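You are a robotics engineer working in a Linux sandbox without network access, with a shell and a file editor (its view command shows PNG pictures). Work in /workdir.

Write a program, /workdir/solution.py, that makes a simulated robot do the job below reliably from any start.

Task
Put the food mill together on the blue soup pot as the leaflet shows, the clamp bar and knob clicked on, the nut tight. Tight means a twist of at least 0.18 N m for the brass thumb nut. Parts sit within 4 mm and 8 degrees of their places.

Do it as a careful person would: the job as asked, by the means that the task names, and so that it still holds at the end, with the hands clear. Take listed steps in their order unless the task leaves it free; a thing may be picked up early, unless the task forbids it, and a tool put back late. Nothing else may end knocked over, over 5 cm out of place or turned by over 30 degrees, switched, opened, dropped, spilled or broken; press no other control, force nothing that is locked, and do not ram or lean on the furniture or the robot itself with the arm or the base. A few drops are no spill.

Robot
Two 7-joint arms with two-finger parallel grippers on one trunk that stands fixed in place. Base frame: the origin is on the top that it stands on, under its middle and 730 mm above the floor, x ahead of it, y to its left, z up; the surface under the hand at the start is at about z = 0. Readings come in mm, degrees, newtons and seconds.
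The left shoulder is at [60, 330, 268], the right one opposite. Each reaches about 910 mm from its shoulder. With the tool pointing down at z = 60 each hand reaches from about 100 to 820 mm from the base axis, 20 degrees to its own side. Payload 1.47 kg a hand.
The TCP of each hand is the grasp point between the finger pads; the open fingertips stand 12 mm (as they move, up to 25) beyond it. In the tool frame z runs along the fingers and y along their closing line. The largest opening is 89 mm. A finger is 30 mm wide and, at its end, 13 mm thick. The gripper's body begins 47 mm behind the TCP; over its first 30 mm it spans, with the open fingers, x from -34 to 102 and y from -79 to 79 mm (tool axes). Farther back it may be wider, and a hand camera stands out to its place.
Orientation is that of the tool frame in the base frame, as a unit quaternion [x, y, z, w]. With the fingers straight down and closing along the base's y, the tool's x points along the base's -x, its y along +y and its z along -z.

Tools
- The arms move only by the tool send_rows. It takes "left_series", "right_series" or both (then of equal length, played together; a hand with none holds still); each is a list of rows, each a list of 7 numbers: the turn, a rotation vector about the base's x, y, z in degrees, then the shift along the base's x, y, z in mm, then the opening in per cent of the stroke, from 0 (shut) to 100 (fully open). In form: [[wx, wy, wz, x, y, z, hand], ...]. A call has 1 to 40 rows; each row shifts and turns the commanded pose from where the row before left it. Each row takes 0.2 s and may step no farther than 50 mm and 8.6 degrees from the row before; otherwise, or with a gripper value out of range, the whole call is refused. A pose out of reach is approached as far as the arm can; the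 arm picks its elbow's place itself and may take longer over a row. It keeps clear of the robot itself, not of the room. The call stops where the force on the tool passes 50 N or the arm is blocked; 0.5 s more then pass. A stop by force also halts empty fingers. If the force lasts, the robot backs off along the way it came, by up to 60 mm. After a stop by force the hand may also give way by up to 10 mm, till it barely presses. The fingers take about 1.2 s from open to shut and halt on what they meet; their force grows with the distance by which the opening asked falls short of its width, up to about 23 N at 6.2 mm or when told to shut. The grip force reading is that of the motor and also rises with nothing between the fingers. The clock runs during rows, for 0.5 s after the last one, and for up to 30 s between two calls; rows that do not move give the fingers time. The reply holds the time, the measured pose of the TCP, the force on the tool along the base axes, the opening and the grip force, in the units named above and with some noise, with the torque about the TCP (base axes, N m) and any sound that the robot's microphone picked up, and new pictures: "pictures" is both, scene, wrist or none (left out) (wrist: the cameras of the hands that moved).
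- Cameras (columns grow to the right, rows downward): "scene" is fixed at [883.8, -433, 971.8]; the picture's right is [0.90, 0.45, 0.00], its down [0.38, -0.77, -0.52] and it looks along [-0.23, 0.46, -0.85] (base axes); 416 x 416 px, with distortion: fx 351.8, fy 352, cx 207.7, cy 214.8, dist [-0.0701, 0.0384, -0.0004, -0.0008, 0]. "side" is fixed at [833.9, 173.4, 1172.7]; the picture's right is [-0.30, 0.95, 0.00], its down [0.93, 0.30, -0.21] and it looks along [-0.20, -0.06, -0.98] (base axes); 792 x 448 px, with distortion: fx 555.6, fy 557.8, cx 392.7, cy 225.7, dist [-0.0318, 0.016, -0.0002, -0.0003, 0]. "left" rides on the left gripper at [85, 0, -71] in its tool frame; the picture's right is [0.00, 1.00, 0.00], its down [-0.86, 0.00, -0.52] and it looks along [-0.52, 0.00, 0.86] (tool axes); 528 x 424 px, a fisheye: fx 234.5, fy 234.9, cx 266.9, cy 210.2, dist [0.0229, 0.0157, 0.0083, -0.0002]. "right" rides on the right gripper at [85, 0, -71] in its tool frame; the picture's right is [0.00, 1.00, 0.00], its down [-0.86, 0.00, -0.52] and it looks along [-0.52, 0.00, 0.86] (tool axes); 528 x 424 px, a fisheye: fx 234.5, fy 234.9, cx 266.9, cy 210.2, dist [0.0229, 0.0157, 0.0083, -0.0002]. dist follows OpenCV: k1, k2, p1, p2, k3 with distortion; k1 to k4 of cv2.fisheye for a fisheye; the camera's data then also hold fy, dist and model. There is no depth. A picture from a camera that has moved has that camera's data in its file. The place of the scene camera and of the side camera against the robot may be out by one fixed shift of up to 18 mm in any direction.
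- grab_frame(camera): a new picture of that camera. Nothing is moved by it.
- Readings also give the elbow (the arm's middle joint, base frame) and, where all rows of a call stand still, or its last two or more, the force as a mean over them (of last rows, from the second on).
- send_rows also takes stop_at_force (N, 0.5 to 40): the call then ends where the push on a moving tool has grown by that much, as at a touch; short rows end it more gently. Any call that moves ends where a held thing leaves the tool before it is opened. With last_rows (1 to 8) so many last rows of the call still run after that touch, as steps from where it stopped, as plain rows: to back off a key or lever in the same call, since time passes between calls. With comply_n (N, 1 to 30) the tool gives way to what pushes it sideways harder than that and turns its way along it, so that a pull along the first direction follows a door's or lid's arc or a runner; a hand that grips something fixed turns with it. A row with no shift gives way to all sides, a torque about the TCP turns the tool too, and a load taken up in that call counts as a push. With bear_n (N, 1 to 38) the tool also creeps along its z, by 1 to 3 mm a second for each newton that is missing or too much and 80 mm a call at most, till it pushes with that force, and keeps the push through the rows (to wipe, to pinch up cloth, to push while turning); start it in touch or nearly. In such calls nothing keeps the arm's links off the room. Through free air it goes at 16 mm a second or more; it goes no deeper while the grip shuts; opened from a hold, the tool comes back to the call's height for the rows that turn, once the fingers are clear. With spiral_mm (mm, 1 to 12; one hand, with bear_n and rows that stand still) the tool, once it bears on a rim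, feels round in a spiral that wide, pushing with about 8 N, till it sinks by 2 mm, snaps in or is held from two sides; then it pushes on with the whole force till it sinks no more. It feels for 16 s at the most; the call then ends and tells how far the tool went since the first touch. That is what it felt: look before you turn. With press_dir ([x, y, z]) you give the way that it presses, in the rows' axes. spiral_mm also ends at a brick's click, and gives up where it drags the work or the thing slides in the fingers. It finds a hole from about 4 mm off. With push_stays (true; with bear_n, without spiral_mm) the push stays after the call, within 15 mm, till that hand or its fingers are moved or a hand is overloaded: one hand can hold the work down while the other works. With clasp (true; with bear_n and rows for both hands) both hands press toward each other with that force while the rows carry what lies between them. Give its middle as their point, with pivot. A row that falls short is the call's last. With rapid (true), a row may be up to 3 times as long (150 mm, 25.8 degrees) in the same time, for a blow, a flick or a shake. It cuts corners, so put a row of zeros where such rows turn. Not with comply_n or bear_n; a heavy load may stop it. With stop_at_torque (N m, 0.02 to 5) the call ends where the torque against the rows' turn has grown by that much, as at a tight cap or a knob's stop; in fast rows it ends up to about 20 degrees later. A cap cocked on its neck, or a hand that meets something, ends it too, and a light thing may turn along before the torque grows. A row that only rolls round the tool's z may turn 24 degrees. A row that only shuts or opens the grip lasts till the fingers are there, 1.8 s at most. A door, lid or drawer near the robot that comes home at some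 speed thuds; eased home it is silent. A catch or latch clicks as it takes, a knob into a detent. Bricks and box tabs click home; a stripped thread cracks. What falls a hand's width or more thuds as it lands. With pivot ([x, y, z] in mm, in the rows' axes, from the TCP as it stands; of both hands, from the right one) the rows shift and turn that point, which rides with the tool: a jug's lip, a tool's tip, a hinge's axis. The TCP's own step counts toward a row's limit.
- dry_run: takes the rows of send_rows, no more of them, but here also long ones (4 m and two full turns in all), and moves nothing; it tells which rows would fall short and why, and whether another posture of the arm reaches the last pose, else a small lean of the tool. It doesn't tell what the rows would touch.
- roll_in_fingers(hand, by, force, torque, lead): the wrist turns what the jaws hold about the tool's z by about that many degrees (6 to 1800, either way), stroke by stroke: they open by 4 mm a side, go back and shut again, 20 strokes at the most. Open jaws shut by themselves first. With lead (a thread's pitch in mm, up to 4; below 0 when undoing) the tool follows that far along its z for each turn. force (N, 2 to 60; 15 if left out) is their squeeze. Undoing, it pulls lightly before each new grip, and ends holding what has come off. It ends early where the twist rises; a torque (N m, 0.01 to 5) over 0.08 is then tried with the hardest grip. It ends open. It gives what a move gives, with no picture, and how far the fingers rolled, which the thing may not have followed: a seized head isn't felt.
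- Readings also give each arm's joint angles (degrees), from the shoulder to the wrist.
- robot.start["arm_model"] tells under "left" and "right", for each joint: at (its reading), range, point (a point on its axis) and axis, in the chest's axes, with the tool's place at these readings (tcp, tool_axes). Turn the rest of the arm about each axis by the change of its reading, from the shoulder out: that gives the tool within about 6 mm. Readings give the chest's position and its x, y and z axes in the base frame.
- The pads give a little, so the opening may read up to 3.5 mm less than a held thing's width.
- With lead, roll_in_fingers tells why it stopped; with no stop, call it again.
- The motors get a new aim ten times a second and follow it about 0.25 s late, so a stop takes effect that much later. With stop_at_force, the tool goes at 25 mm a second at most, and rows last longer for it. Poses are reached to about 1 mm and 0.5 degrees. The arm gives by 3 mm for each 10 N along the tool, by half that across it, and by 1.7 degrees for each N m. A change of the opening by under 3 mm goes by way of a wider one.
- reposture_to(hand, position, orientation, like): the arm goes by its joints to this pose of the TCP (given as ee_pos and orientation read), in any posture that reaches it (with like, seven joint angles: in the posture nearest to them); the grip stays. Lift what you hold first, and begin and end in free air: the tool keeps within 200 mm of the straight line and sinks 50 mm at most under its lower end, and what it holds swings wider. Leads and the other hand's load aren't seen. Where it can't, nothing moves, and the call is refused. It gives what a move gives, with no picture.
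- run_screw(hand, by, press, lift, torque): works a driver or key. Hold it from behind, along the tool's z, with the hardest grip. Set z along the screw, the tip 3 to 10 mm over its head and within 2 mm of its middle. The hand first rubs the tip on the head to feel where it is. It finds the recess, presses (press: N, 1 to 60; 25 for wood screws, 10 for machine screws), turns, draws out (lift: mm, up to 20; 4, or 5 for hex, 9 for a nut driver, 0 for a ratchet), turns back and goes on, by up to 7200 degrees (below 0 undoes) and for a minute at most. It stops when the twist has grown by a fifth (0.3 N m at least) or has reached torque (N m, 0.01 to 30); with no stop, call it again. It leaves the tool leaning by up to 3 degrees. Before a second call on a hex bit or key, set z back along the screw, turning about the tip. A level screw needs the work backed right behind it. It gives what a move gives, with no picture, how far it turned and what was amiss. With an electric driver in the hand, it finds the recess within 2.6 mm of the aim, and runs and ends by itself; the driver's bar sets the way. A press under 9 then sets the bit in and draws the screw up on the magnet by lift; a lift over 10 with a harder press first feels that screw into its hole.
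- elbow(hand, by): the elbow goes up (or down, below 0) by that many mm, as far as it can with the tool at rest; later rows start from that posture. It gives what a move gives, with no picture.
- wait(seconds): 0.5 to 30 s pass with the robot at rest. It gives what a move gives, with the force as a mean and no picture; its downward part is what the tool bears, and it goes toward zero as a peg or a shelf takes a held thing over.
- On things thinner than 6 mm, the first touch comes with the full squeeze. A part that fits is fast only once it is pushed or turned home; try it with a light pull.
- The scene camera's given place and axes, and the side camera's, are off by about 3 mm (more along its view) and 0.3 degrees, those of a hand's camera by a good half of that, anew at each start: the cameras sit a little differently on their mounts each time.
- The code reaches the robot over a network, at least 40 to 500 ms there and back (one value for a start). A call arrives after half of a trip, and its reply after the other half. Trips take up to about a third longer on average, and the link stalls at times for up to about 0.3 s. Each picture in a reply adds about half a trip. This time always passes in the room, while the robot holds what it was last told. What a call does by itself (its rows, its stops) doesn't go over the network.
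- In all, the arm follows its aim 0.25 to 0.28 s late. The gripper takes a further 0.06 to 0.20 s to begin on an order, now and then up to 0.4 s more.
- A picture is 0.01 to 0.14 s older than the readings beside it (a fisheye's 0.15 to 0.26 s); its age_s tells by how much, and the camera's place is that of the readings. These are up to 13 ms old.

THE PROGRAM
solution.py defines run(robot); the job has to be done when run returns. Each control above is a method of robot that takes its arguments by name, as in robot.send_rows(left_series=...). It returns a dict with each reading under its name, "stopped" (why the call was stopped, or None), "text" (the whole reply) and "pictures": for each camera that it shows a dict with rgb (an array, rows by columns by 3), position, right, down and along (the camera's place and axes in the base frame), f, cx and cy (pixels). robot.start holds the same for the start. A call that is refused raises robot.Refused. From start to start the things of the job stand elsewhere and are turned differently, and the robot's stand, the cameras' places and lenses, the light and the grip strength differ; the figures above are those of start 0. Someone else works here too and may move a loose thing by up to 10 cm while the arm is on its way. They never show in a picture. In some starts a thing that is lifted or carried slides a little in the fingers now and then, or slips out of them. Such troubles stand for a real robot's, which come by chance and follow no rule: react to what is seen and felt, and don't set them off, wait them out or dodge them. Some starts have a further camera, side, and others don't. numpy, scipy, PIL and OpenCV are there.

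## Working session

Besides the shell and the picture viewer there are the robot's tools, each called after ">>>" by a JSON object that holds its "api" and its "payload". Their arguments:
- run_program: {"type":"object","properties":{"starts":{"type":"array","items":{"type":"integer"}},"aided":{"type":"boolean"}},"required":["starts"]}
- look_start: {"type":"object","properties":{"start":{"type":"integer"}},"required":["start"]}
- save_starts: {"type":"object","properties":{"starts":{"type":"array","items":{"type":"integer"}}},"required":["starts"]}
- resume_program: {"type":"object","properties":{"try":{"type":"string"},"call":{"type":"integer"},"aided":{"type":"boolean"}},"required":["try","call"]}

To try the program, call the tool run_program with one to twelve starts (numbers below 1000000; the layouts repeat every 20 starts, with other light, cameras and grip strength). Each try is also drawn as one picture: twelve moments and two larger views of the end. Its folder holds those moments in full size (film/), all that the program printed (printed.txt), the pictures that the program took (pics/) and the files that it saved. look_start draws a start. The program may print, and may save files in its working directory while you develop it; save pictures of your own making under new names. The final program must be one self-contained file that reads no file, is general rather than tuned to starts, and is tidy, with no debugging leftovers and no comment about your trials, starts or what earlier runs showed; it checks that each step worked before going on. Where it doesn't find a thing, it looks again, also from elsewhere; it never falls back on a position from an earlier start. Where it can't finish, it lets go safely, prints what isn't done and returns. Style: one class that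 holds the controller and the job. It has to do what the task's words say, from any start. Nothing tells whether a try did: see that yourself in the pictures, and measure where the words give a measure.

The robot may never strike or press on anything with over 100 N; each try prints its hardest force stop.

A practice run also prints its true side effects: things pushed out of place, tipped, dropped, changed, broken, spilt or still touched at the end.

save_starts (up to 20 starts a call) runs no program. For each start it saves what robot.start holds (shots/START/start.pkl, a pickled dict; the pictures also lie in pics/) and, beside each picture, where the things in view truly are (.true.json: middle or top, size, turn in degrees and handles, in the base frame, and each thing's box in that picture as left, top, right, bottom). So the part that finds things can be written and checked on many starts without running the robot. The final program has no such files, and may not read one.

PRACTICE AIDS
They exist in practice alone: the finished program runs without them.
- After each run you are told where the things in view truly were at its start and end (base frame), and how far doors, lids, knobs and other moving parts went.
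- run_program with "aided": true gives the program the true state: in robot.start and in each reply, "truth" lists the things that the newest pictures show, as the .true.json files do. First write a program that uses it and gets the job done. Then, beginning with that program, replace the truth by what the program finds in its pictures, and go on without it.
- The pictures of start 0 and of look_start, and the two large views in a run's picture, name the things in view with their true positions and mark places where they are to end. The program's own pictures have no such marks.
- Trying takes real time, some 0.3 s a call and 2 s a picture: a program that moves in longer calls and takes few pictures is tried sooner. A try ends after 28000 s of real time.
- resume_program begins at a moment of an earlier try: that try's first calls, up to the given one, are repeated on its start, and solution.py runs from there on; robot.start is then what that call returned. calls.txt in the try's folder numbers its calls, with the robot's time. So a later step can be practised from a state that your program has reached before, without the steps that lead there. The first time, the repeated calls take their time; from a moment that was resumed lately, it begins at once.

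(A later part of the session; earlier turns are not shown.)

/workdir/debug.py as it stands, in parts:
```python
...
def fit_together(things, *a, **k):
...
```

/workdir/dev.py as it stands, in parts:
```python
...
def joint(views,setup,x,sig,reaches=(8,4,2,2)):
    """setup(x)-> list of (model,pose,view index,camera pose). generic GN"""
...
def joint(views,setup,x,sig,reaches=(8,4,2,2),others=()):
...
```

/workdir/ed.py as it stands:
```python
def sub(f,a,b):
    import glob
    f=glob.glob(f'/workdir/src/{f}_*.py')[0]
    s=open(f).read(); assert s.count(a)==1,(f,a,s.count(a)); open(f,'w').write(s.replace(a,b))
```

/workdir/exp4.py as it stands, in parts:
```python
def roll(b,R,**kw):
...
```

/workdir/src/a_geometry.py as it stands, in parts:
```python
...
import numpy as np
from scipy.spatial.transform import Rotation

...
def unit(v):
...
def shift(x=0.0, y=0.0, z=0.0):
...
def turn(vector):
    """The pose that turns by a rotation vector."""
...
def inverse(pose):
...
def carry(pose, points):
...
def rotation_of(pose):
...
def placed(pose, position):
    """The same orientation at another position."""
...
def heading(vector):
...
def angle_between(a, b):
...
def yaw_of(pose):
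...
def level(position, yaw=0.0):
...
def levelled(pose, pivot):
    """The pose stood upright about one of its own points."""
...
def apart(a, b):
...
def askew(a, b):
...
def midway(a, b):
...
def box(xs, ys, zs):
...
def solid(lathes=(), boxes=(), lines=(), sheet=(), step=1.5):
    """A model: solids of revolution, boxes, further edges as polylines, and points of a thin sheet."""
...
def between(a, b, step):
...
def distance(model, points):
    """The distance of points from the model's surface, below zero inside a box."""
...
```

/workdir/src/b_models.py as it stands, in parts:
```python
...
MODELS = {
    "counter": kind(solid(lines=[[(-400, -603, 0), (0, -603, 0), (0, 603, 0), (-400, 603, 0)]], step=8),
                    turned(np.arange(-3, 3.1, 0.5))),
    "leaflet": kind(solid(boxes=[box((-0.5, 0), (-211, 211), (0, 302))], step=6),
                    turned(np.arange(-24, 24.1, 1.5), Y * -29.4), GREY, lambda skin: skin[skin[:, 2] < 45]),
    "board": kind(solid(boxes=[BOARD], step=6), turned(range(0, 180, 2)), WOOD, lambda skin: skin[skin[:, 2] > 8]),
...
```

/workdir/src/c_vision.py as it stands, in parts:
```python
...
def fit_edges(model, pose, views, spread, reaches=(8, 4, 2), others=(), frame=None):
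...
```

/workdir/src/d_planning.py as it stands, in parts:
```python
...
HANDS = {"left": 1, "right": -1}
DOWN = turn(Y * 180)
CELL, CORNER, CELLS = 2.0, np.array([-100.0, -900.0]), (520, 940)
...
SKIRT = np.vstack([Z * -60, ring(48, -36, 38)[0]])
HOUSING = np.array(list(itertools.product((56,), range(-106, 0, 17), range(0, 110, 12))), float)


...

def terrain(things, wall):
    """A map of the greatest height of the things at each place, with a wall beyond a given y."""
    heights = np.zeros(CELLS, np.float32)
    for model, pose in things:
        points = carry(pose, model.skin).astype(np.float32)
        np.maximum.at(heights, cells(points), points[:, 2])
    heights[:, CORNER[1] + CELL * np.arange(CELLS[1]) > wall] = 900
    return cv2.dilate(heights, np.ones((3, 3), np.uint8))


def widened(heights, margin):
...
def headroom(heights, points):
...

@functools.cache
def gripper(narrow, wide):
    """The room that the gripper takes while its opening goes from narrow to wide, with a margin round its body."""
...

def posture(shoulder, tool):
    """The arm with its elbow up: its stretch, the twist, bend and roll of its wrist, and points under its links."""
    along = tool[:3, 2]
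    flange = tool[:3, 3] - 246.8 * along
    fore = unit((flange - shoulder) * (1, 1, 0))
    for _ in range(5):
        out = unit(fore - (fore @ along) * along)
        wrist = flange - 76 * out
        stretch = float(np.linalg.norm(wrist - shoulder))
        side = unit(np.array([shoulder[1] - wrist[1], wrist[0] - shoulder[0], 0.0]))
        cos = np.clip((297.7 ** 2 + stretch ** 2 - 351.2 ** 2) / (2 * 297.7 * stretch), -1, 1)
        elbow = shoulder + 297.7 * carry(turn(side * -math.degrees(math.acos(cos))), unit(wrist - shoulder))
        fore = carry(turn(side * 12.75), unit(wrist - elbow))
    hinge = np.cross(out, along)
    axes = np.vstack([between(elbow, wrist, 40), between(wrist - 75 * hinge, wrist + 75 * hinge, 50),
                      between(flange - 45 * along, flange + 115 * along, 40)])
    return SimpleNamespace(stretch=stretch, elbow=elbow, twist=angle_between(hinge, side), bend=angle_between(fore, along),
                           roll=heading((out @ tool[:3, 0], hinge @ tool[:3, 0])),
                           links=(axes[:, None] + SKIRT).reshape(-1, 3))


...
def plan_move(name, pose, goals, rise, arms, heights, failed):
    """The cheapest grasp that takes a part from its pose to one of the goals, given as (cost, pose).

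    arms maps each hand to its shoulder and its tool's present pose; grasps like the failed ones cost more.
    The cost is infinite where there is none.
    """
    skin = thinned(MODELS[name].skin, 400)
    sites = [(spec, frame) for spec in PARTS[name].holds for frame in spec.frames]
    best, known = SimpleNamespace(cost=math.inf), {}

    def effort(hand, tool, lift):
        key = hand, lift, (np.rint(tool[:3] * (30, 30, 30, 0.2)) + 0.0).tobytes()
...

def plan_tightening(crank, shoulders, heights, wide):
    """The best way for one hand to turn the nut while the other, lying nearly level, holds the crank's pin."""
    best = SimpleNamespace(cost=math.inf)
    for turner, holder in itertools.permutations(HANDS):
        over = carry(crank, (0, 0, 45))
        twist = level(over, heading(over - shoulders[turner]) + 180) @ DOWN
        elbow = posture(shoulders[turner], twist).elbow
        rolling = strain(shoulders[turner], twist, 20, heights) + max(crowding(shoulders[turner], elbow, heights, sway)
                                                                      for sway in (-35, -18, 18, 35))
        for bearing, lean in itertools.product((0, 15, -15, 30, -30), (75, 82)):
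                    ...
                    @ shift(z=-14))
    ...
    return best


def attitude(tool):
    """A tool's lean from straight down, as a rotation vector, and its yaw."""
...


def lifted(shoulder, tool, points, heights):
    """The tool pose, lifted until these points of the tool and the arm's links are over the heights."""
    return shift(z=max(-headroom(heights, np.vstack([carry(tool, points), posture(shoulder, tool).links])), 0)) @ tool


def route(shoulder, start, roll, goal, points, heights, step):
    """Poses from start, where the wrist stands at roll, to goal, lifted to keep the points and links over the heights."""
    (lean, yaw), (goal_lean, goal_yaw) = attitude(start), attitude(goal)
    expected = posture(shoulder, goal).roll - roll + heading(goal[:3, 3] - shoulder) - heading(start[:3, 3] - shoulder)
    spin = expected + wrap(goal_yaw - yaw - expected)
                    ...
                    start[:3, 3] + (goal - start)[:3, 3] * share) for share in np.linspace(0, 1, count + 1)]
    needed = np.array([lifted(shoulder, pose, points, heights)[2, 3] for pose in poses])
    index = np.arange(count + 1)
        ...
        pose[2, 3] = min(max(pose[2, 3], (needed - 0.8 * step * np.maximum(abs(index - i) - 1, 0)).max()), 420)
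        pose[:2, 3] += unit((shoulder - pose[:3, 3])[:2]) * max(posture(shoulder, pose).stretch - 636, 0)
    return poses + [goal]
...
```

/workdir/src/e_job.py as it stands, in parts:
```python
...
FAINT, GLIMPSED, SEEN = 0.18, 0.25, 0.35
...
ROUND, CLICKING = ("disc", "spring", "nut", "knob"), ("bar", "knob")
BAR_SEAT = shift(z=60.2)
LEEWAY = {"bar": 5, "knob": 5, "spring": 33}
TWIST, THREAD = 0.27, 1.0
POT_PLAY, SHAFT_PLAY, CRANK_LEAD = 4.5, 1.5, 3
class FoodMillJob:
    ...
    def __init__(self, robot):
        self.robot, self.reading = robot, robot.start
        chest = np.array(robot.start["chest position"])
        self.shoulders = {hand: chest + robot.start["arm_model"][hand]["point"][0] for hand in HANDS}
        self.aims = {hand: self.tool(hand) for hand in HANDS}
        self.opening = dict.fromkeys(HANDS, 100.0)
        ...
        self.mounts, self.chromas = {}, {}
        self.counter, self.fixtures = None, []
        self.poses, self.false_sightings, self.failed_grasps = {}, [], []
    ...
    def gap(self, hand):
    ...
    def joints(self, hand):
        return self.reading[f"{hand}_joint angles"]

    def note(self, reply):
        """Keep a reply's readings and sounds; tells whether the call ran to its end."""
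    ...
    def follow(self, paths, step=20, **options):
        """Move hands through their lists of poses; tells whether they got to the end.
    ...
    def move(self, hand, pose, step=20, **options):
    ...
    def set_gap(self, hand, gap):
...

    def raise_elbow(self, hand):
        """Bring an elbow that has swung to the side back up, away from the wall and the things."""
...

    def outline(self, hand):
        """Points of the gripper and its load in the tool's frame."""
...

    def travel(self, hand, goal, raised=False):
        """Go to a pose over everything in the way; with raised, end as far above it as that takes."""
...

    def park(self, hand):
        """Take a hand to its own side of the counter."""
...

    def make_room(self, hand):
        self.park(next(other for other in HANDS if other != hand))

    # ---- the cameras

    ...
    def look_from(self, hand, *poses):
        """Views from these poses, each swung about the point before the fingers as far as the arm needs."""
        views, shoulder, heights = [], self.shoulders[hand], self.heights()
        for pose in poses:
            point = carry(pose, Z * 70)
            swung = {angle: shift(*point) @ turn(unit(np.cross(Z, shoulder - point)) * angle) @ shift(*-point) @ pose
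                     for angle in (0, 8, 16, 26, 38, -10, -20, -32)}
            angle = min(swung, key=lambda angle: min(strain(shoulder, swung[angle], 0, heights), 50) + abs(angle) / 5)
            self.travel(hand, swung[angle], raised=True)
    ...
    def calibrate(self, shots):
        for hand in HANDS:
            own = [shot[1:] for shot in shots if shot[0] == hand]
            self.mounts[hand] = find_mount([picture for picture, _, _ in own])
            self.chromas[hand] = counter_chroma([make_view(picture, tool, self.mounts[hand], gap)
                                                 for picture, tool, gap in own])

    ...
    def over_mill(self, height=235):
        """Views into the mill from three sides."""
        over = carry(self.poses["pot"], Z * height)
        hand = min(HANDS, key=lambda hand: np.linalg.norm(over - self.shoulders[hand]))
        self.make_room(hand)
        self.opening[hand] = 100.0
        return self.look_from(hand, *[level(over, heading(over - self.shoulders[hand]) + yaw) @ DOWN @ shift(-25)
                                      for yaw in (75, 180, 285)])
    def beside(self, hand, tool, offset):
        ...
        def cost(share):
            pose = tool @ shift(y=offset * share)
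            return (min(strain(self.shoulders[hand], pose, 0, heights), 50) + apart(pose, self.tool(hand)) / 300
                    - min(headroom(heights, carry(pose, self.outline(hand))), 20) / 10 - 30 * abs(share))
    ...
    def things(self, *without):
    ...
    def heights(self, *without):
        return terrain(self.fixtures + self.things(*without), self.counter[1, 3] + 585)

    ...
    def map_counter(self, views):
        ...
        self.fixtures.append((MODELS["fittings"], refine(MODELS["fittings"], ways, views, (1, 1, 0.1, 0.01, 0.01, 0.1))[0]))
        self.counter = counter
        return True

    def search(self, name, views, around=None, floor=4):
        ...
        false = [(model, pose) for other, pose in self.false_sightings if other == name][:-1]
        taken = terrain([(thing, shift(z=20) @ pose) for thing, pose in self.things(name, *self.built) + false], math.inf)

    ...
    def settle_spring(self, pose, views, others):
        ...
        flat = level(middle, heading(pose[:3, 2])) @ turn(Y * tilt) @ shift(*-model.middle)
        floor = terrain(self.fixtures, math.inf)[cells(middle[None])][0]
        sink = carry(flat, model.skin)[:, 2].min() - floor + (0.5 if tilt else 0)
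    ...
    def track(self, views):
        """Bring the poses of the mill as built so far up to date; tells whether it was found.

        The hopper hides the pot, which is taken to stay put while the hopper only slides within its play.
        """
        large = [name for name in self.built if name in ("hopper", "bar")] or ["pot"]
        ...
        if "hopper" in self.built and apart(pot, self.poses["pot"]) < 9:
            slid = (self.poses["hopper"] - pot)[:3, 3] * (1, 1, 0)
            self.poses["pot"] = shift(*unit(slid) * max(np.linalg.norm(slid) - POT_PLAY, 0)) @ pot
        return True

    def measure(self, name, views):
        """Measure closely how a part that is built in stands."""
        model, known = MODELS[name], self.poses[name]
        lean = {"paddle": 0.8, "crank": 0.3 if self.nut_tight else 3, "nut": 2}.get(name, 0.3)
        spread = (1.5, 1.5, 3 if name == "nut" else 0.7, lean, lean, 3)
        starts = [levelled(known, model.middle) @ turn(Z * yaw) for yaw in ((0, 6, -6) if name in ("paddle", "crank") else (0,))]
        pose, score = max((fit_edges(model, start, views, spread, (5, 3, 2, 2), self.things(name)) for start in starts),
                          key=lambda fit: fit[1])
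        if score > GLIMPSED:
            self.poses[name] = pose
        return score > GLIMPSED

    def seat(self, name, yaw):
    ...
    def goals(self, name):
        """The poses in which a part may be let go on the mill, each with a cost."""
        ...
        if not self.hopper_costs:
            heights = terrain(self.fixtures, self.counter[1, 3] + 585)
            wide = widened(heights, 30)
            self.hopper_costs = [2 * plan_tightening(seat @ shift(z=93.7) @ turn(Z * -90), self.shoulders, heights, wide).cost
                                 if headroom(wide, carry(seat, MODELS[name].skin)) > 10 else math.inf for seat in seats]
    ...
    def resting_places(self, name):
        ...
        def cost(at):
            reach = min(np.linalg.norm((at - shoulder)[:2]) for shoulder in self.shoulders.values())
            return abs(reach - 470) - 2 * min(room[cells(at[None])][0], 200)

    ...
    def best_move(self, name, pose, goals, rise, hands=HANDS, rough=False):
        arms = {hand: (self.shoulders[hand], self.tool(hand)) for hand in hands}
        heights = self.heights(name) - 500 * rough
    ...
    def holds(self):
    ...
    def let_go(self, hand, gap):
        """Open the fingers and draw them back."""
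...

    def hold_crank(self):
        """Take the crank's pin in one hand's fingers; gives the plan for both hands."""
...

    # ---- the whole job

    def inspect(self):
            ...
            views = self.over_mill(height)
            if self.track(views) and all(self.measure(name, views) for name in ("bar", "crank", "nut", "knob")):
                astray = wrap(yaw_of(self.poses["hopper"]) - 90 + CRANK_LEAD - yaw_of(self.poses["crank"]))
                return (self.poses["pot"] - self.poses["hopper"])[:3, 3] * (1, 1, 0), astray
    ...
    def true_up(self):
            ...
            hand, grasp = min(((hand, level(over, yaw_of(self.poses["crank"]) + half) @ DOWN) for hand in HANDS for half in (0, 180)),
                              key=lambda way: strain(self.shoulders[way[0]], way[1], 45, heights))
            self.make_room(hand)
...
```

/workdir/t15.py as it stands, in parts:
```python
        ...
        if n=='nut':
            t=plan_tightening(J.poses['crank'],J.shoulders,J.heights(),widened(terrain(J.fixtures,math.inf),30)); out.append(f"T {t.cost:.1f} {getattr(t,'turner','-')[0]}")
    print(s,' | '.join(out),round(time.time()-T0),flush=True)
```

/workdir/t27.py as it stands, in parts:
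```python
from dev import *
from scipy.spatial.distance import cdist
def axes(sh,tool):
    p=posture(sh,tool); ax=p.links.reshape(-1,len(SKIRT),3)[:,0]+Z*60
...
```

```bash
cd /workdir && cat > e4.py <<'E'
from ed import sub
import re
sub('a','from scipy.spatial.transform import Rotation','from scipy.spatial.distance import cdist\nfrom scipy.spatial.transform import Rotation')
sub('d','''HOUSING = np.array(list(itertools.product((56,), range(-106, 0, 17), range(0, 110, 12))), float)
''','''UPPER_ARM, PADDING = solid(boxes=[box((-30, 30), (-20, 100), (-30, 280))], step=50), 22
''')
s=open('src/d_planning.py').read()
i,j=s.index('def posture('),s.index('@functools.cache\ndef pad_offsets')
s=s[:i]+'''def arm_of(start, hand):
    """An arm as it stood at the start. Its ridge is to hold the leaflet's top, which stands close to the shoulders."""
    model, chest = start["arm_model"][hand], np.array(start["chest position"])
    points, tool = chest + model["point"], shift(*chest + model["tcp"])
    tool[:3, :3] = np.transpose(model["tool_axes"])
    return SimpleNamespace(side=HANDS[hand], shoulder=points[0], angles=np.array(model["at"]), points=points,
                           axes=np.array(model["axis"]), tool=tool, ridge=np.zeros((1, 3)))


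def bones(elbow, wrist, hinge, tool):
    """Points along the middle of a forearm and its wrist."""
    return np.vstack([between(elbow, wrist, 40), between(wrist - 75 * hinge, wrist + 75 * hinge, 50),
                      carry(tool, between(Z * -292, Z * -132, 40))])


def underside(points):
    return (points[:, None] + SKIRT).reshape(-1, 3)


def skeleton(arm, angles):
    """The arm at these joint angles; its rates tell how the tool shifts and turns with each joint."""
    pose, points, axes = shift(), [], []
    for angle, point, axis in zip(angles - arm.angles, arm.points, arm.axes):
        points.append(carry(pose, point))
        axes.append(pose[:3, :3] @ axis)
        pose = pose @ shift(*point) @ turn(axis * angle) @ shift(*-point)
    tool, elbow, wrist = pose @ arm.tool, points[3], points[4]
    return SimpleNamespace(tool=tool, bones=bones(elbow, wrist, axes[5], tool),
                           rates=np.hstack([np.radians(np.cross(axes, tool[:3, 3] - points)), 5 * np.array(axes)]).T,
                           splay=abs((elbow - arm.shoulder) @ unit(np.cross(Z, wrist - arm.shoulder))))


def angles_for(arm, angles, tool):
    """The joint angles that bring the tool to a pose close by with the least change, as rows do."""
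    for _ in range(2):
        now = skeleton(arm, angles)
        miss = np.r_[(tool - now.tool)[:3, 3], 5 * rotation_of(tool @ inverse(now.tool))]
        angles = angles + now.rates.T @ np.linalg.solve(now.rates @ now.rates.T + 0.2 * np.eye(6), miss)
    return angles


def crowding(arm, inward, forward):
    """The cost of the upper arm, which bulges towards the other arm, coming near the ridge at these shoulder angles."""
    ridge = carry(turn(Y * -forward) @ turn(Z * arm.side * inward), arm.ridge - arm.shoulder) * (1, -arm.side, 1)
    return max(PADDING + 12 - distance(UPPER_ARM, ridge).min(), 0) / 2


def elbow_swing(arm, angles, poses, heights, other):
    """The steps in joint angles by which the elbow should swing before the tool goes on from the first of the poses.

    It is to stay up, unless that brings the arm near the ridge, the heights or the other arm's bones.
    """
    def awkwardness(angles):
        now = skeleton(arm, angles)
        return (crowding(arm, *angles[:2]) + max(now.splay - 40, 0) / 40 + max(abs(angles[2]) - 50, 0) / 25
                + max(15 - headroom(heights, underside(now.bones)), 0) / 5 + max(170 - cdist(now.bones, other).min(), 0) / 20
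                + max(abs(angles).max() - 168, 0) / 5)

    def cost(angles):
        costs = [awkwardness(angles := angles_for(arm, angles, pose)) for pose in poses]
        return max(costs) + np.mean(costs)

    least, best, tool = cost(angles) - 1, [], skeleton(arm, angles).tool
    for way in (1, -1):
        steps, drift = [angles], way * np.eye(7)[0]
        while len(steps) < 10 and least > len(steps) / 10:
            idle = np.linalg.svd(skeleton(arm, steps[-1]).rates)[2][-1]
            drift = idle * math.copysign(12, idle @ drift)
            steps.append(angles_for(arm, steps[-1] + drift, tool))
            if awkwardness(steps[-1]) > awkwardness(angles) + 5:
                break
            if (total := cost(steps[-1]) + len(steps) / 10) < least:
                least, best = total, steps[1:]
    return best


def posture(arm, tool):
    """The arm at a tool pose with its elbow up: its stretch, its shoulder's angles, its wrist's twist, bend and roll."""
    along, shoulder = tool[:3, 2], arm.shoulder
    flange = tool[:3, 3] - 246.8 * along
    fore = unit((flange - shoulder) * (1, 1, 0))
    for _ in range(5):
        out = unit(fore - (fore @ along) * along)
        wrist = flange - 76 * out
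        stretch = float(np.linalg.norm(wrist - shoulder))
        side = unit(np.array([shoulder[1] - wrist[1], wrist[0] - shoulder[0], 0.0]))
        rise = math.degrees(math.acos(np.clip((297.7 ** 2 + stretch ** 2 - 351.2 ** 2) / (2 * 297.7 * stretch), -1, 1)))
        elbow = shoulder + 297.7 * carry(turn(side * -rise), unit(wrist - shoulder))
        fore = carry(turn(side * 12.75), unit(wrist - elbow))
    hinge = np.cross(out, along)
    return SimpleNamespace(stretch=stretch, inward=-arm.side * heading(wrist - shoulder),
                           forward=angle_between(wrist - shoulder, Z) - rise - 10.2, twist=angle_between(hinge, side),
                           bend=angle_between(fore, along), roll=heading((out @ tool[:3, 0], hinge @ tool[:3, 0])),
                           bones=bones(elbow, wrist, hinge, tool))


def strain(arm, tool, rise, heights):
    """The cost of a tool pose to an arm; infinite where it can't. With a rise, it must also lift it and draw it back."""
    lean, costs = angle_between(tool[:3, 2], -Z), []
    for pose in [tool, shift(z=rise) @ tool, tool @ shift(z=-55)][:1 if not rise else 2 if lean < 8 else 3]:
        up = posture(arm, pose)
        if not (230 < up.stretch < 640 and 12 < up.bend < 150 and up.twist < 115 and abs(up.roll) < 160
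                and headroom(heights, underside(up.bones)) > 5):
            return math.inf
        crowded = crowding(arm, up.inward, up.forward)
        if crowded:
            crowded = min(crowded, *(crowding(arm, up.inward + swing, up.forward + swing / 5) + swing / 15 for swing in (15, 30)))
        costs.append(max(up.stretch - 590, 0) / 20 + max(abs(up.roll) - 110, 0) / 30 + max(30 - up.bend, 0) / 10 + crowded)
    return lean / 25 + sum(costs) / len(costs)


'''+s[j:]
i,j=s.index('def plan_tightening('),s.index('def attitude(')
s=s[:i]+'''def plan_tightening(crank, arms, heights, wide, failed=()):
    """The best way for one hand to turn the nut while the other, lying nearly level, holds the crank's pin."""
    best = SimpleNamespace(cost=math.inf)
    for turner, holder in itertools.permutations(HANDS):
        over = carry(crank, (0, 0, 45))
        twist = level(over, heading(over - arms[turner].shoulder) + 180) @ DOWN
        rolling, turning = strain(arms[turner], twist, 20, heights), posture(arms[turner], twist).bones
        for bearing, lean in itertools.product((0, 15, -15, 30, -30), (75, 82)):
            hold = (level(carry(crank, (62, 0, 26)), yaw_of(crank) + bearing) @ turn(Y * lean) @ turn(Z * 180) @ DOWN
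                    @ shift(z=-14))
            cost = rolling + abs(bearing) / 15 + (lean - 75) / 10
            cost += sum(40 - askew(hold, plan.hold) for plan in failed if plan.holder == holder and askew(hold, plan.hold) < 40)
            for pose in (hold, hold @ shift(z=-60)):
                holding = posture(arms[holder], pose).bones
                cost += (strain(arms[holder], pose, 0, heights) + max(60 - headroom(wide, underside(holding)), 0) / 15
                         + max(230 - cdist(holding, turning).min(), 0) / 12)
            if cost < best.cost and headroom(heights, carry(hold, gripper(36, 36).skin)) > 3:
                best = SimpleNamespace(cost=cost, turner=turner, twist=twist, holder=holder, hold=hold)
    return best


'''+s[j:]
open('src/d_planning.py','w').write(s)
sub('d','arms maps each hand to its shoulder and its','arms maps each hand to its arm and its')
sub('d','''def lifted(shoulder, tool, points, heights):
    """The tool pose, lifted until these points of the tool and the arm's links are over the heights."""
    return shift(z=max(-headroom(heights, np.vstack([carry(tool, points), posture(shoulder, tool).links])), 0)) @ tool


def route(shoulder, start,''','''def lifted(arm, tool, points, heights):
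    """The tool pose, lifted until the arm and these points of the tool are over the heights."""
    return shift(z=max(-headroom(heights, np.vstack([carry(tool, points), underside(posture(arm, tool).bones)])), 0)) @ tool


def route(arm, start,''')
sub('d','to keep the points and links over','to keep the points and the arm over')
sub('d','posture(shoulder, goal).roll - roll + heading(goal[:3, 3] - shoulder) - heading(start[:3, 3] - shoulder)','posture(arm, goal).roll - roll + heading(goal[:3, 3] - arm.shoulder) - heading(start[:3, 3] - arm.shoulder)')
sub('d','lifted(shoulder, pose, points','lifted(arm, pose, points')
sub('d','unit((shoulder - pose[:3, 3])[:2]) * max(posture(shoulder, pose)','unit((arm.shoulder - pose[:3, 3])[:2]) * max(posture(arm, pose)')

sub('e','''        chest = np.array(robot.start["chest position"])
        self.shoulders = {hand: chest + robot.start["arm_model"][hand]["point"][0] for hand in HANDS}
''','''        self.arms = {hand: arm_of(robot.start, hand) for hand in HANDS}
''')
sub('e','''        return self.reading[f"{hand}_joint angles"]
''','''        return np.array(self.reading[f"{hand}_joint angles"])

    def bones(self, hand):
        return skeleton(self.arms[hand], self.joints(hand)).bones

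    def reach(self, hand, point):
        return math.dist(self.arms[hand].shoulder[:2], point[:2])
''')
s=open('src/e_job.py').read()
i,j=s.index('    def raise_elbow('),s.index('    def outline(')
s=s[:i]+'''    def steer_elbow(self, hand, poses):
        """With the tool at rest, swing an elbow to where the arm gets through the coming poses clear of everything."""
        aim = self.aims[hand]
        steps = elbow_swing(self.arms[hand], self.joints(hand), [aim, *poses], self.heights(), self.bones(OTHER[hand]))
        with contextlib.suppress(self.robot.Refused):
            for angles in steps:
                done = self.note(self.robot.reposture_to(hand=hand, position=aim[:3, 3].tolist(), like=angles.tolist(),
                                                         orientation=Rotation.from_matrix(aim[:3, :3]).as_quat().tolist()))
                self.aims[hand] = self.tool(hand)
                if not done:
                    return

'''+s[j:]
i,j=s.index('    def travel('),s.index('    def park(')
s=s[:i]+'''    def travel(self, hand, goal, raised=False, onward=()):
        """Go to a pose over everything in the way; with raised, end as far above it as that takes.

        The elbow is steered to suit a short advance from there, and the onward poses after that.
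        """
        arm, points, step = self.arms[hand], self.outline(hand), 20 if self.load else 32
        heights, onward = widened(self.heights(), 16) + 14, [goal @ shift(z=50), *onward]
        if raised:
            goal = lifted(arm, goal, points, heights)
        if apart(self.tool(hand), goal) > 130:
            heights = np.maximum(heights, terrain(self.things(*self.built)).max() + 14)
            if self.crank_holder:
                holder = np.vstack([self.bones(OTHER[hand]), carry(self.tool(OTHER[hand]), between(Z * -132, Z * -72, 20))])
                heights = np.maximum(heights, widened(terrain([(SimpleNamespace(skin=holder), shift(z=110))]), 80))
        for _ in range(2):
            poses = route(arm, self.aims[hand], arm.side * self.joints(hand)[6], goal, points, heights, step)
            legs = np.array_split(poses, math.ceil(len(poses) * step / 180))
            for leg in legs:
                self.steer_elbow(hand, [*leg[::-2][::-1], *(onward if leg is legs[-1] else ())])
                before = self.aims[hand]
                if not self.follow({hand: list(leg)}, 1.4 * step):
                    break
            else:
                return
            if self.load and not self.holds():
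                return
            self.move(hand, before, 12)
            heights = widened(heights, 10) + 30
        raise RuntimeError(f"the {hand} arm's way is blocked")

'''+s[j:]
open('src/e_job.py','w').write(s)
sub('d','DOWN = turn(Y * 180)','OTHER = {"left": "right", "right": "left"}\nDOWN = turn(Y * 180)')
sub('d','def terrain(things, wall):','def terrain(things, wall=math.inf):')
sub('e','''    def make_room(self, hand):
        self.park(next(other for other in HANDS if other != hand))

''','')
sub('e','views, shoulder, heights = [], self.shoulders[hand], self.heights()','views, arm, heights = [], self.arms[hand], self.heights()')
sub('e','np.cross(Z, shoulder - point)','np.cross(Z, arm.shoulder - point)')
sub('e','strain(shoulder, swung','strain(arm, swung')
sub('e','''            for hand in HANDS:
                self.raise_elbow(hand)
            self.follow({hand: [level((x - nearer, y, 290 + nearer / 3), 90 * side) @ DOWN]
                         for (hand, side), (x, y) in zip(HANDS.items(), places)}, 48)
''','''            goals = {hand: level((x - nearer, y, 290 + nearer / 3), 90 * side) @ DOWN
                     for (hand, side), (x, y) in zip(HANDS.items(), places)}
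            for hand, goal in goals.items():
                self.steer_elbow(hand, [midway(self.aims[hand], goal), goal])
            self.follow({hand: [goal] for hand, goal in goals.items()}, 48)
''')
sub('e','key=lambda hand: np.linalg.norm(over - self.shoulders[hand]))','key=lambda hand: self.reach(hand, over))')
sub('e','heading(over - self.shoulders[hand]) + yaw','heading(over - self.arms[hand].shoulder) + yaw')
sub('e','strain(self.shoulders[hand], pose, 0, heights)','strain(self.arms[hand], pose, 0, heights)')
sub('e','return terrain(self.fixtures + self.things(*without), self.counter[1, 3] + 585)','return terrain(self.fixtures + self.things(*without), self.wall)')
sub('e','self.counter, self.fixtures = None, []','self.counter, self.wall, self.fixtures = None, math.inf, []')
sub('e','''        self.counter = counter
''','''        self.counter, self.wall = counter, middle + 585
        leaflet = carry(self.fixtures[0][1], MODELS["leaflet"].points)
        for arm in self.arms.values():
            arm.ridge = leaflet[leaflet[:, 2] > 190]
''')
sub('e','terrain(self.fixtures, self.counter[1, 3] + 585)','terrain(self.fixtures, self.wall)')
sub('e','@ turn(Z * -90), self.shoulders,','@ turn(Z * -90), self.arms,')
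sub('e','''            reach = min(np.linalg.norm((at - shoulder)[:2]) for shoulder in self.shoulders.values())
            return abs(reach - 470) -''','''            return abs(min(self.reach(hand, at) for hand in HANDS) - 470) -''')
sub('e','(self.shoulders[hand], self.tool(hand)) for hand in hands','(self.arms[hand], self.tool(hand)) for hand in hands')

s=open('src/e_job.py').read()
s=s.replace('self.make_room(hand)','self.park(OTHER[hand])')
s=s.replace(' + false], math.inf)',' + false])').replace('terrain(self.fixtures, math.inf)','terrain(self.fixtures)')
i,j=s.index('    def hold_crank('),s.index('    # ---- the whole job')
s=s[:i]+'''    def hold_crank(self, plan):
        """Take the crank's pin in one hand's fingers; tells whether it is held."""
        hand = plan.holder
        self.park(plan.turner)
        self.opening[hand] = 36 / 0.89
        self.travel(hand, plan.hold @ shift(z=-60))
        if self.move(hand, plan.hold @ shift(z=-8), 5, stop_at_force=3) and self.move(hand, plan.hold, 3, stop_at_force=3):
            self.set_gap(hand, 0)
        self.crank_holder = hand
        return 4 < self.gap(hand) < 19

    def free_crank(self):
        hand, self.crank_holder = self.crank_holder, None
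        self.let_go(hand, 36)

    def reach_nut(self, hand, grasp, roll=0):
        """Lower the open fingers round the nut, ready for a roll of so many degrees; tells whether they got there."""
        self.travel(hand, shift(z=45) @ grasp, onward=[grasp @ turn(Z * roll * share) for share in np.linspace(0.2, 1, 5)])
        self.set_gap(hand, 42)
        if self.move(hand, shift(z=6) @ grasp, 5, stop_at_force=3):
            self.move(hand, grasp, 2, stop_at_force=3)
        return apart(self.tool(hand), grasp) < 3

    def turn_nut(self, hand, grasp, by):
        """Roll the nut in the fingers; gives how far they rolled until the twist rose, or None if it didn't."""
        twist = None
        if self.reach_nut(hand, grasp, math.copysign(STROKE, by)):
            self.note(self.robot.roll_in_fingers(hand=hand, by=by, force=15, torque=TWIST, lead=math.copysign(THREAD, by)))
            self.aims[hand] = self.tool(hand)
            twist = self.reading["fingers rolled"] if "twist" in self.reading["text"] else None
        self.let_go(hand, 42)
        return twist

    def screw_down(self, plan):
        """Turn the nut until it is seen to be down and has twice met the twist; tells whether it came to that."""
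        hand, twists = plan.turner, [None, None]
        for _ in range(10):
            over = placed(plan.twist, carry(self.poses["nut"], Z * 73))
            self.opening[hand] = 100.0
            views = self.look_from(hand, over @ turn(Z * 80), over)
            if not self.track(views) or not self.measure("nut", views):
                return False
            self.follow_pot()
            stuck, down = None not in twists[-2:], (self.poses["nut"] - self.poses["hopper"])[2, 3] < NUT_DOWN
            if stuck and down and twists[-1] < 60:
                self.nut_tight = True
                self.poses["crank"] = level(self.poses["nut"][:3, 3], yaw_of(self.poses["crank"])) @ inverse(NUT_SEAT)
                self.measure("crank", views)
                return True
            cocked = stuck and not down
            twist = self.turn_nut(hand, placed(plan.twist, carry(self.poses["nut"], Z * 28)), -180 if cocked else 720)
            twists.append(None if cocked else twist)
        return False

    def tighten(self):
        """Turn the nut tight with one hand while the other keeps the crank and its shaft from turning along."""
        wide, failed = widened(terrain(self.fixtures), 30), []
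        while len(failed) < 4:
            plan = plan_tightening(self.poses["crank"], self.arms, self.heights(), wide, failed)
            if plan.cost == math.inf:
                break
            tight = self.hold_crank(plan) and self.screw_down(plan)
            self.free_crank()
            if tight:
                return
            failed.append(plan)
            views = self.over_mill()
            self.track(views)
            for name in ("crank", "nut"):
                self.measure(name, views)
        raise RuntimeError("the nut won't come tight")

'''+s[j:]
open('src/e_job.py','w').write(s)
sub('e','TWIST, THREAD = 0.27, 1.0','TWIST, THREAD, STROKE, NUT_DOWN = 0.27, 1.0, 165, 110.5')
sub('e','BAR_SEAT = shift(z=60.2)','BAR_SEAT, NUT_SEAT = shift(z=60.2), shift(z=14.2)')
sub('e','''        """Bring the poses of the mill as built so far up to date; tells whether it was found.

        The hopper hides the pot, which is taken to stay put while the hopper only slides within its play.
        """''','''        """Bring the poses of the mill as built so far up to date; tells whether it was found.

        The hopper hides the pot, which is taken to stay put where the hopper has only slid a little.
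        """''')
sub('e','''            slid = (self.poses["hopper"] - pot)[:3, 3] * (1, 1, 0)
            self.poses["pot"] = shift(*unit(slid) * max(np.linalg.norm(slid) - POT_PLAY, 0)) @ pot
        return True
''','''            self.poses["pot"] = pot
        return True

    def follow_pot(self):
        """A hopper that has slid by more than its play in the pot has dragged the pot along."""
        slid = (self.poses["hopper"] - self.poses["pot"])[:3, 3] * (1, 1, 0)
        self.poses["pot"] = shift(*unit(slid) * max(np.linalg.norm(slid) - POT_PLAY, 0)) @ self.poses["pot"]
''')
sub('e','''        """Measure closely how a part that is built in stands."""
        model, known = MODELS[name], self.poses[name]
        lean = {"paddle": 0.8, "crank": 0.3 if self.nut_tight else 3, "nut": 2}.get(name, 0.3)
        spread = (1.5, 1.5, 3 if name == "nut" else 0.7, lean, lean, 3)
        starts = [levelled(known, model.middle) @ turn(Z * yaw) for yaw in ((0, 6, -6) if name in ("paddle", "crank") else (0,))]
        pose, score = max((fit_edges(model, start, views, spread, (5, 3, 2, 2), self.things(name)) for start in starts),
                          key=lambda fit: fit[1])
        if score > GLIMPSED:
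            self.poses[name] = pose
        return score > GLIMPSED
''','''        """Measure closely how a part that is built in stands; the crank is of one piece with a tight nut."""
        piece = {name: shift(), "nut": NUT_SEAT} if name == "crank" and self.nut_tight else {name: shift()}
        lean = {"paddle": 0.8, "crank": 0.3 if self.nut_tight else 3, "nut": 2}.get(name, 0.3)
        spread, fits = (1.5, 1.5, 3 if name == "nut" else 0.7, lean, lean, 3), []
        for yaw in (0, 6, -6) if name in ("paddle", "crank") else (0,):
            start = levelled(self.poses[name], MODELS[name].middle) @ turn(Z * yaw)
            motion, score = fit_together([(MODELS[each], start @ seat) for each, seat in piece.items()], views, spread,
                                         (5, 3, 2, 2), self.things(*piece))
            fits.append((motion @ start, score))
        pose, score = max(fits, key=lambda fit: fit[1])
        if score > GLIMPSED:
            self.poses.update({each: pose @ seat for each, seat in piece.items()})
        return score > GLIMPSED
''')
sub('e','''for name in ("bar", "crank", "nut", "knob")):
                astray''','''for name in ("bar", "crank", "knob")):
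                self.follow_pot()
                astray''')
sub('e','key=lambda way: strain(self.shoulders[way[0]], way[1], 45, heights))','key=lambda way: min(strain(self.arms[way[0]], way[1], 0, heights), 50) + self.reach(way[0], over) / 100)')
E
python3 e4.py && grep -n "shoulders\|raise_elbow\|\.links\|math.inf)" src/*.py; sed -i 's/J.shoulders/J.arms/; s/J.built=\[.pot.\]; out/J.built=["pot"]; setup(J); out/' t15.py; cat >> dev.py <<'E'
def setup(J):
    J.wall=J.counter[1,3]+585; lf=carry(J.fixtures[0][1],MODELS['leaflet'].points)
    for a in J.arms.values(): a.ridge=lf[lf[:,2]>190]
_restore=restore
def restore(run,call):
    J=_restore(run,call); setup(J); return J
E
(OMP_NUM_THREADS=1 python3 t15.py 0 1 2 3 4 5 6 7 8 9 > v/p0.txt 2>&1 & OMP_NUM_THREADS=1 python3 t15.py 10 11 12 13 14 15 16 17 18 19 > v/p1.txt 2>&1; wait); cat v/p0.txt v/p1.txt | sed 's/ w[0-9.]*//g'
```

```text
src/d_planning.py:43:def terrain(things, wall=math.inf):
src/d_planning.py:75:    """An arm as it stood at the start. Its ridge is to hold the leaflet's top, which stands close to the shoulders."""
src/d_planning.py:208:    best, known = SimpleNamespace(cost=math.inf), {}
src/d_planning.py:231:        ends = sorted((end for end in ends if end[0] < math.inf), key=lambda end: end[0])
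src/d_planning.py:247:    best = SimpleNamespace(cost=math.inf)
0 hopper l 19 p18 y0 7.5s | disc l 6 p0 | paddle l 6 p0 | spring r 7 p0 | bar l 7 p0 | crank l 11 p0 | nut l 9 p0 | T 6.0 l | knob r 5 p0 11
1 hopper r 19 p18 y180 7.3s | disc l 6 p0 | paddle l 4 p0 | spring r 9 p10 1.7s | bar l 6 p0 | crank l 14 p0 | nut r 14 p32 | T 6.0 r | knob(RELAY) r 27 p90 6.0s | knob r 13 p20 17
2 hopper r 19 p18 y-165 6.5s | disc r 6 p0 | paddle l 4 p0 | spring r 7 p0 | bar l 7 p0 | crank r 13 p0 | nut r 14 p32 | T 6.0 r | knob r 8 p10 10
3 hopper r 19 p18 y165 6.6s | disc l 6 p0 | paddle l 8 p20 | spring l 11 p10 3.6s | bar l 7 p0 | crank l 10 p0 | nut r 9 p0 | T 6.0 r | knob r 5 p0 12
4 hopper r 19 p18 y15 6.4s | disc l 6 p0 | paddle l 6 p0 | spring r 7 p0 | bar l 9 p0 | crank l 11 p0 | nut r 9 p0 | T 6.0 l | knob r 5 p0 9
5 hopper r 19 p18 y15 6.3s | disc l 6 p0 | paddle l 4 p0 | spring r 7 p0 | bar l 7 p0 | crank l 18 p20 2.0s | nut r 9 p0 | T 6.0 l | knob l 8 p10 2.1s 13
6 hopper r 23 p18 y180 6.2s | disc r 8 p0 | paddle l 7 p10 | spring r 9 p10 3.3s | bar l 9 p10 | crank l 15 p10 | nut NONE | T 8.3 r | knob r 18 p90 34
7 hopper r 19 p18 y30 6.3s | disc l 7 p0 | paddle l 6 p0 | spring r 8 p0 2.8s | bar l 7 p0 | crank l 22 p20 | nut r 9 p0 | T 6.0 l | knob r 5 p0 11
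8 hopper r 19 p18 y15 6.6s | disc l 6 p0 | paddle l 5 p0 | spring r 7 p0 | bar l 8 p10 | crank l 12 p0 narrow | nut r 9 p0 | T 6.0 l | knob l 5 p0 9
9 hopper l 19 p18 y-15 6.5s | disc l 6 p0 | paddle l 8 p20 | spring r 7 p0 1.5s | bar l 7 p0 | crank l 10 p0 | nut r 12 p10 | T 6.0 l | knob r 5 p0 10
10 hopper r 19 p18 y180 6.8s | disc r 6 p0 | paddle l 6 p10 | spring r 8 p0 3.5s | bar l 9 p10 | crank l 15 p10 | nut r 9 p0 | T 6.3 r | knob r 6 p0 14
11 hopper r 19 p18 y-15 7.8s | disc r 6 p0 | paddle l 5 p0 | spring r 7 p0 | bar l 7 p0 | crank l 17 p10 | nut r 11 p0 | T 6.0 l | knob r 8 p20 13
12 hopper r 19 p18 y-15 6.6s | disc l 7 p0 | paddle l 7 p0 | spring r 7 p0 | bar l 8 p0 | crank l 15 p0 | nut r 8 p0 | T 6.0 l | knob r 5 p0 10
13 hopper r 19 p18 y30 6.7s | disc l 6 p0 | paddle l 7 p10 | spring r 19 p32 2.6s | bar l 6 p0 | crank l 13 p0 | nut r 10 p0 | T 6.0 l | knob r 8 p20 1.7s 12
14 hopper r 19 p18 y-15 5.4s | disc l 6 p0 | paddle l 5 p0 | spring r 8 p0 3.0s | bar l 7 p0 | crank l 10 p0 | nut r 11 p0 | T 6.0 l | knob r 5 p0 10
15 hopper r 19 p18 y-165 7.2s | disc r 6 p0 | paddle l 5 p0 | spring r 8 p0 | bar l 7 p0 | crank l 10 p0 | nut r 13 p0 | T 6.0 r | knob r 5 p0 11
16 hopper r 19 p18 y0 6.7s | disc l 6 p0 | paddle l 7 p10 | spring r 7 p0 1.8s | bar l 7 p0 | crank r 15 p0 | nut r 9 p0 | T 6.0 l | knob r 5 p0 11
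17 hopper r 19 p18 y-165 4.1s | disc r 6 p0 | paddle l 6 p0 | spring r 7 p0 | bar l 8 p0 | crank l 13 p0 | nut r 11 p0 | T 6.0 r | knob l 6 p0 8
18 hopper r 22 p18 y180 5.3s | disc r 7 p0 | paddle l 7 p10 | spring(RELAY) r 35 p90 29.3s narrow | spring r 19 p45 2.7s | bar l 9 p10 | crank l 15 p10 | nut r 10 p0 | T 7.6 r | knob l 9 p20 3.6s 43
19 hopper r 19 p18 y-165 7.3s | disc l 6 p0 | paddle l 5 p0 | spring l 7 p0 | bar l 7 p0 | crank l 11 p0 | nut NONE | T 6.0 r | knob r 5 p0 26
```

```bash
cd /workdir && cat > e5.py <<'E'
from ed import sub
sub('e','''        if not self.hopper_costs:
            heights = terrain(self.fixtures, self.wall)
            wide = widened(heights, 30)
            self.hopper_costs = [2 * plan_tightening(seat @ shift(z=93.7) @ turn(Z * -90), self.arms, heights, wide).cost
                                 if headroom(wide, carry(seat, MODELS[name].skin)) > 10 else math.inf for seat in seats]
        return list(zip(self.hopper_costs, seats))
''','''        if not self.hopper_costs:
            heights = terrain(self.fixtures, self.wall)
            wide = widened(heights, 30)
            waiting = np.array([carry(pose, model.middle)[:2] for model, pose in self.things("pot", name)]).reshape(-1, 2)
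            for seat in seats:
                handle = carry(seat, MODELS[name].patch)
                cost = 2 * plan_tightening(seat @ shift(z=93.7) @ turn(Z * -90), self.arms, heights, wide).cost
                cost += np.sum(np.maximum(75 - cdist(waiting, handle[:, :2]).min(axis=1), 0) ** 2) / 100
                self.hopper_costs.append(cost if headroom(wide, handle) > 10 else math.inf)
        return list(zip(self.hopper_costs, seats))
''')
sub('e','''        """The poses in which a part may be let go on the mill, each with a cost."""
''','''        """The poses in which a part may be let go on the mill, each with a cost.

        The hopper's yaw has to suit the tightening of the nut, and keep its handle away from over the other parts.
        """
''')
E
python3 e5.py; (OMP_NUM_THREADS=1 python3 t15.py 0 1 2 3 4 5 6 7 8 9 > v/p0.txt 2>&1 & OMP_NUM_THREADS=1 python3 t15.py 10 11 12 13 14 15 16 17 18 19 > v/p1.txt 2>&1; wait); cat v/p0.txt v/p1.txt | sed 's/ w[0-9.]*//g; s/ [0-9.]*s / /g; s/ p0//g'
```

```text
0 hopper l 19 p18 y0 | disc l 6 | paddle l 6 | spring r 7 | bar l 7 | crank l 11 | nut l 9 | T 6.0 l | knob r 5 11
1 hopper r 19 p18 y180 | disc l 6 | paddle l 4 | spring r 9 p10 | bar l 6 | crank l 14 | nut r 14 p32 | T 6.0 r | knob(RELAY) r 27 p90 | knob r 13 p20 19
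2 hopper r 19 p18 y-165 | disc r 6 | paddle l 4 | spring r 7 | bar l 7 | crank r 13 | nut r 14 p32 | T 6.0 r | knob r 8 p10 12
3 hopper r 19 p18 y165 | disc l 6 | paddle l 8 p20 | spring l 11 p10 | bar l 7 | crank l 10 | nut r 9 | T 6.0 r | knob r 5 16
4 hopper r 19 p18 y15 | disc l 6 | paddle l 6 | spring r 7 | bar l 9 | crank l 11 | nut r 9 | T 6.0 l | knob r 5 10
5 hopper r 19 p18 y150 | disc l 6 | paddle l 5 | spring r 7 | bar l 7 | crank l 18 p20 | nut r 8 | T 6.0 r | knob l 5 13
6 hopper r 32 p18 y-150 | disc r 8 | paddle l 7 p10 | spring r 9 p10 | bar l 11 p20 | crank l 14 | nut r 13 p10 | T 9.3 r | knob r 18 p45 17
7 hopper r 19 p18 y30 | disc l 7 | paddle l 6 | spring r 8 | bar l 7 | crank l 22 p20 | nut r 9 | T 6.0 l | knob r 5 14
8 hopper r 19 p18 y15 | disc l 6 | paddle l 5 | spring r 7 | bar l 8 p10 | crank l 12 narrow | nut r 9 | T 6.0 l | knob l 5 12
9 hopper l 19 p18 y-15 | disc l 6 | paddle l 8 p20 | spring r 7 | bar l 7 | crank l 10 | nut r 12 p10 | T 6.0 l | knob r 5 13
10 hopper r 20 p18 y180 | disc r 6 | paddle l 6 p10 | spring r 8 | bar l 9 p10 | crank l 15 p10 | nut r 9 | T 6.3 r | knob r 6 14
11 hopper r 19 p18 y-15 | disc r 6 | paddle l 5 | spring r 7 | bar l 7 | crank l 17 p10 | nut r 11 | T 6.0 l | knob r 8 p20 12
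12 hopper r 19 p18 y-15 | disc l 7 | paddle l 7 | spring r 7 | bar l 8 | crank l 15 | nut r 8 | T 6.0 l | knob r 5 11
13 hopper r 19 p18 y15 | disc l 6 | paddle l 7 p10 | spring r 19 p32 | bar l 6 | crank l 12 p10 | nut r 10 | T 6.0 l | knob r 8 p20 16
14 hopper r 19 p18 y-15 | disc l 6 | paddle l 5 | spring r 8 | bar l 7 | crank l 10 | nut r 11 | T 6.0 l | knob r 5 11
15 hopper r 19 p18 y-165 | disc r 6 | paddle l 5 | spring r 8 | bar l 7 | crank l 10 | nut r 13 | T 6.0 r | knob r 5 11
16 hopper r 19 p18 y0 | disc l 6 | paddle l 7 p10 | spring r 7 | bar l 7 | crank r 15 | nut r 9 | T 6.0 l | knob r 5 11
17 hopper r 19 p18 y165 | disc r 6 | paddle l 6 | spring r 7 | bar l 8 | crank l 12 | nut r 9 | T 6.0 r | knob l 6 7
18 hopper r 26 p18 y-135 | disc r 7 | paddle l 7 p10 | spring(RELAY) r 35 p90 narrow | spring r 18 p32 | bar l 13 p32 | crank l 14 p10 | nut r 10 | T 9.6 r | knob r 6 50
19 hopper r 19 p18 y-165 | disc l 6 | paddle l 5 | spring l 7 | bar l 7 | crank l 11 | nut NONE | T 6.0 r | knob r 5 26
```

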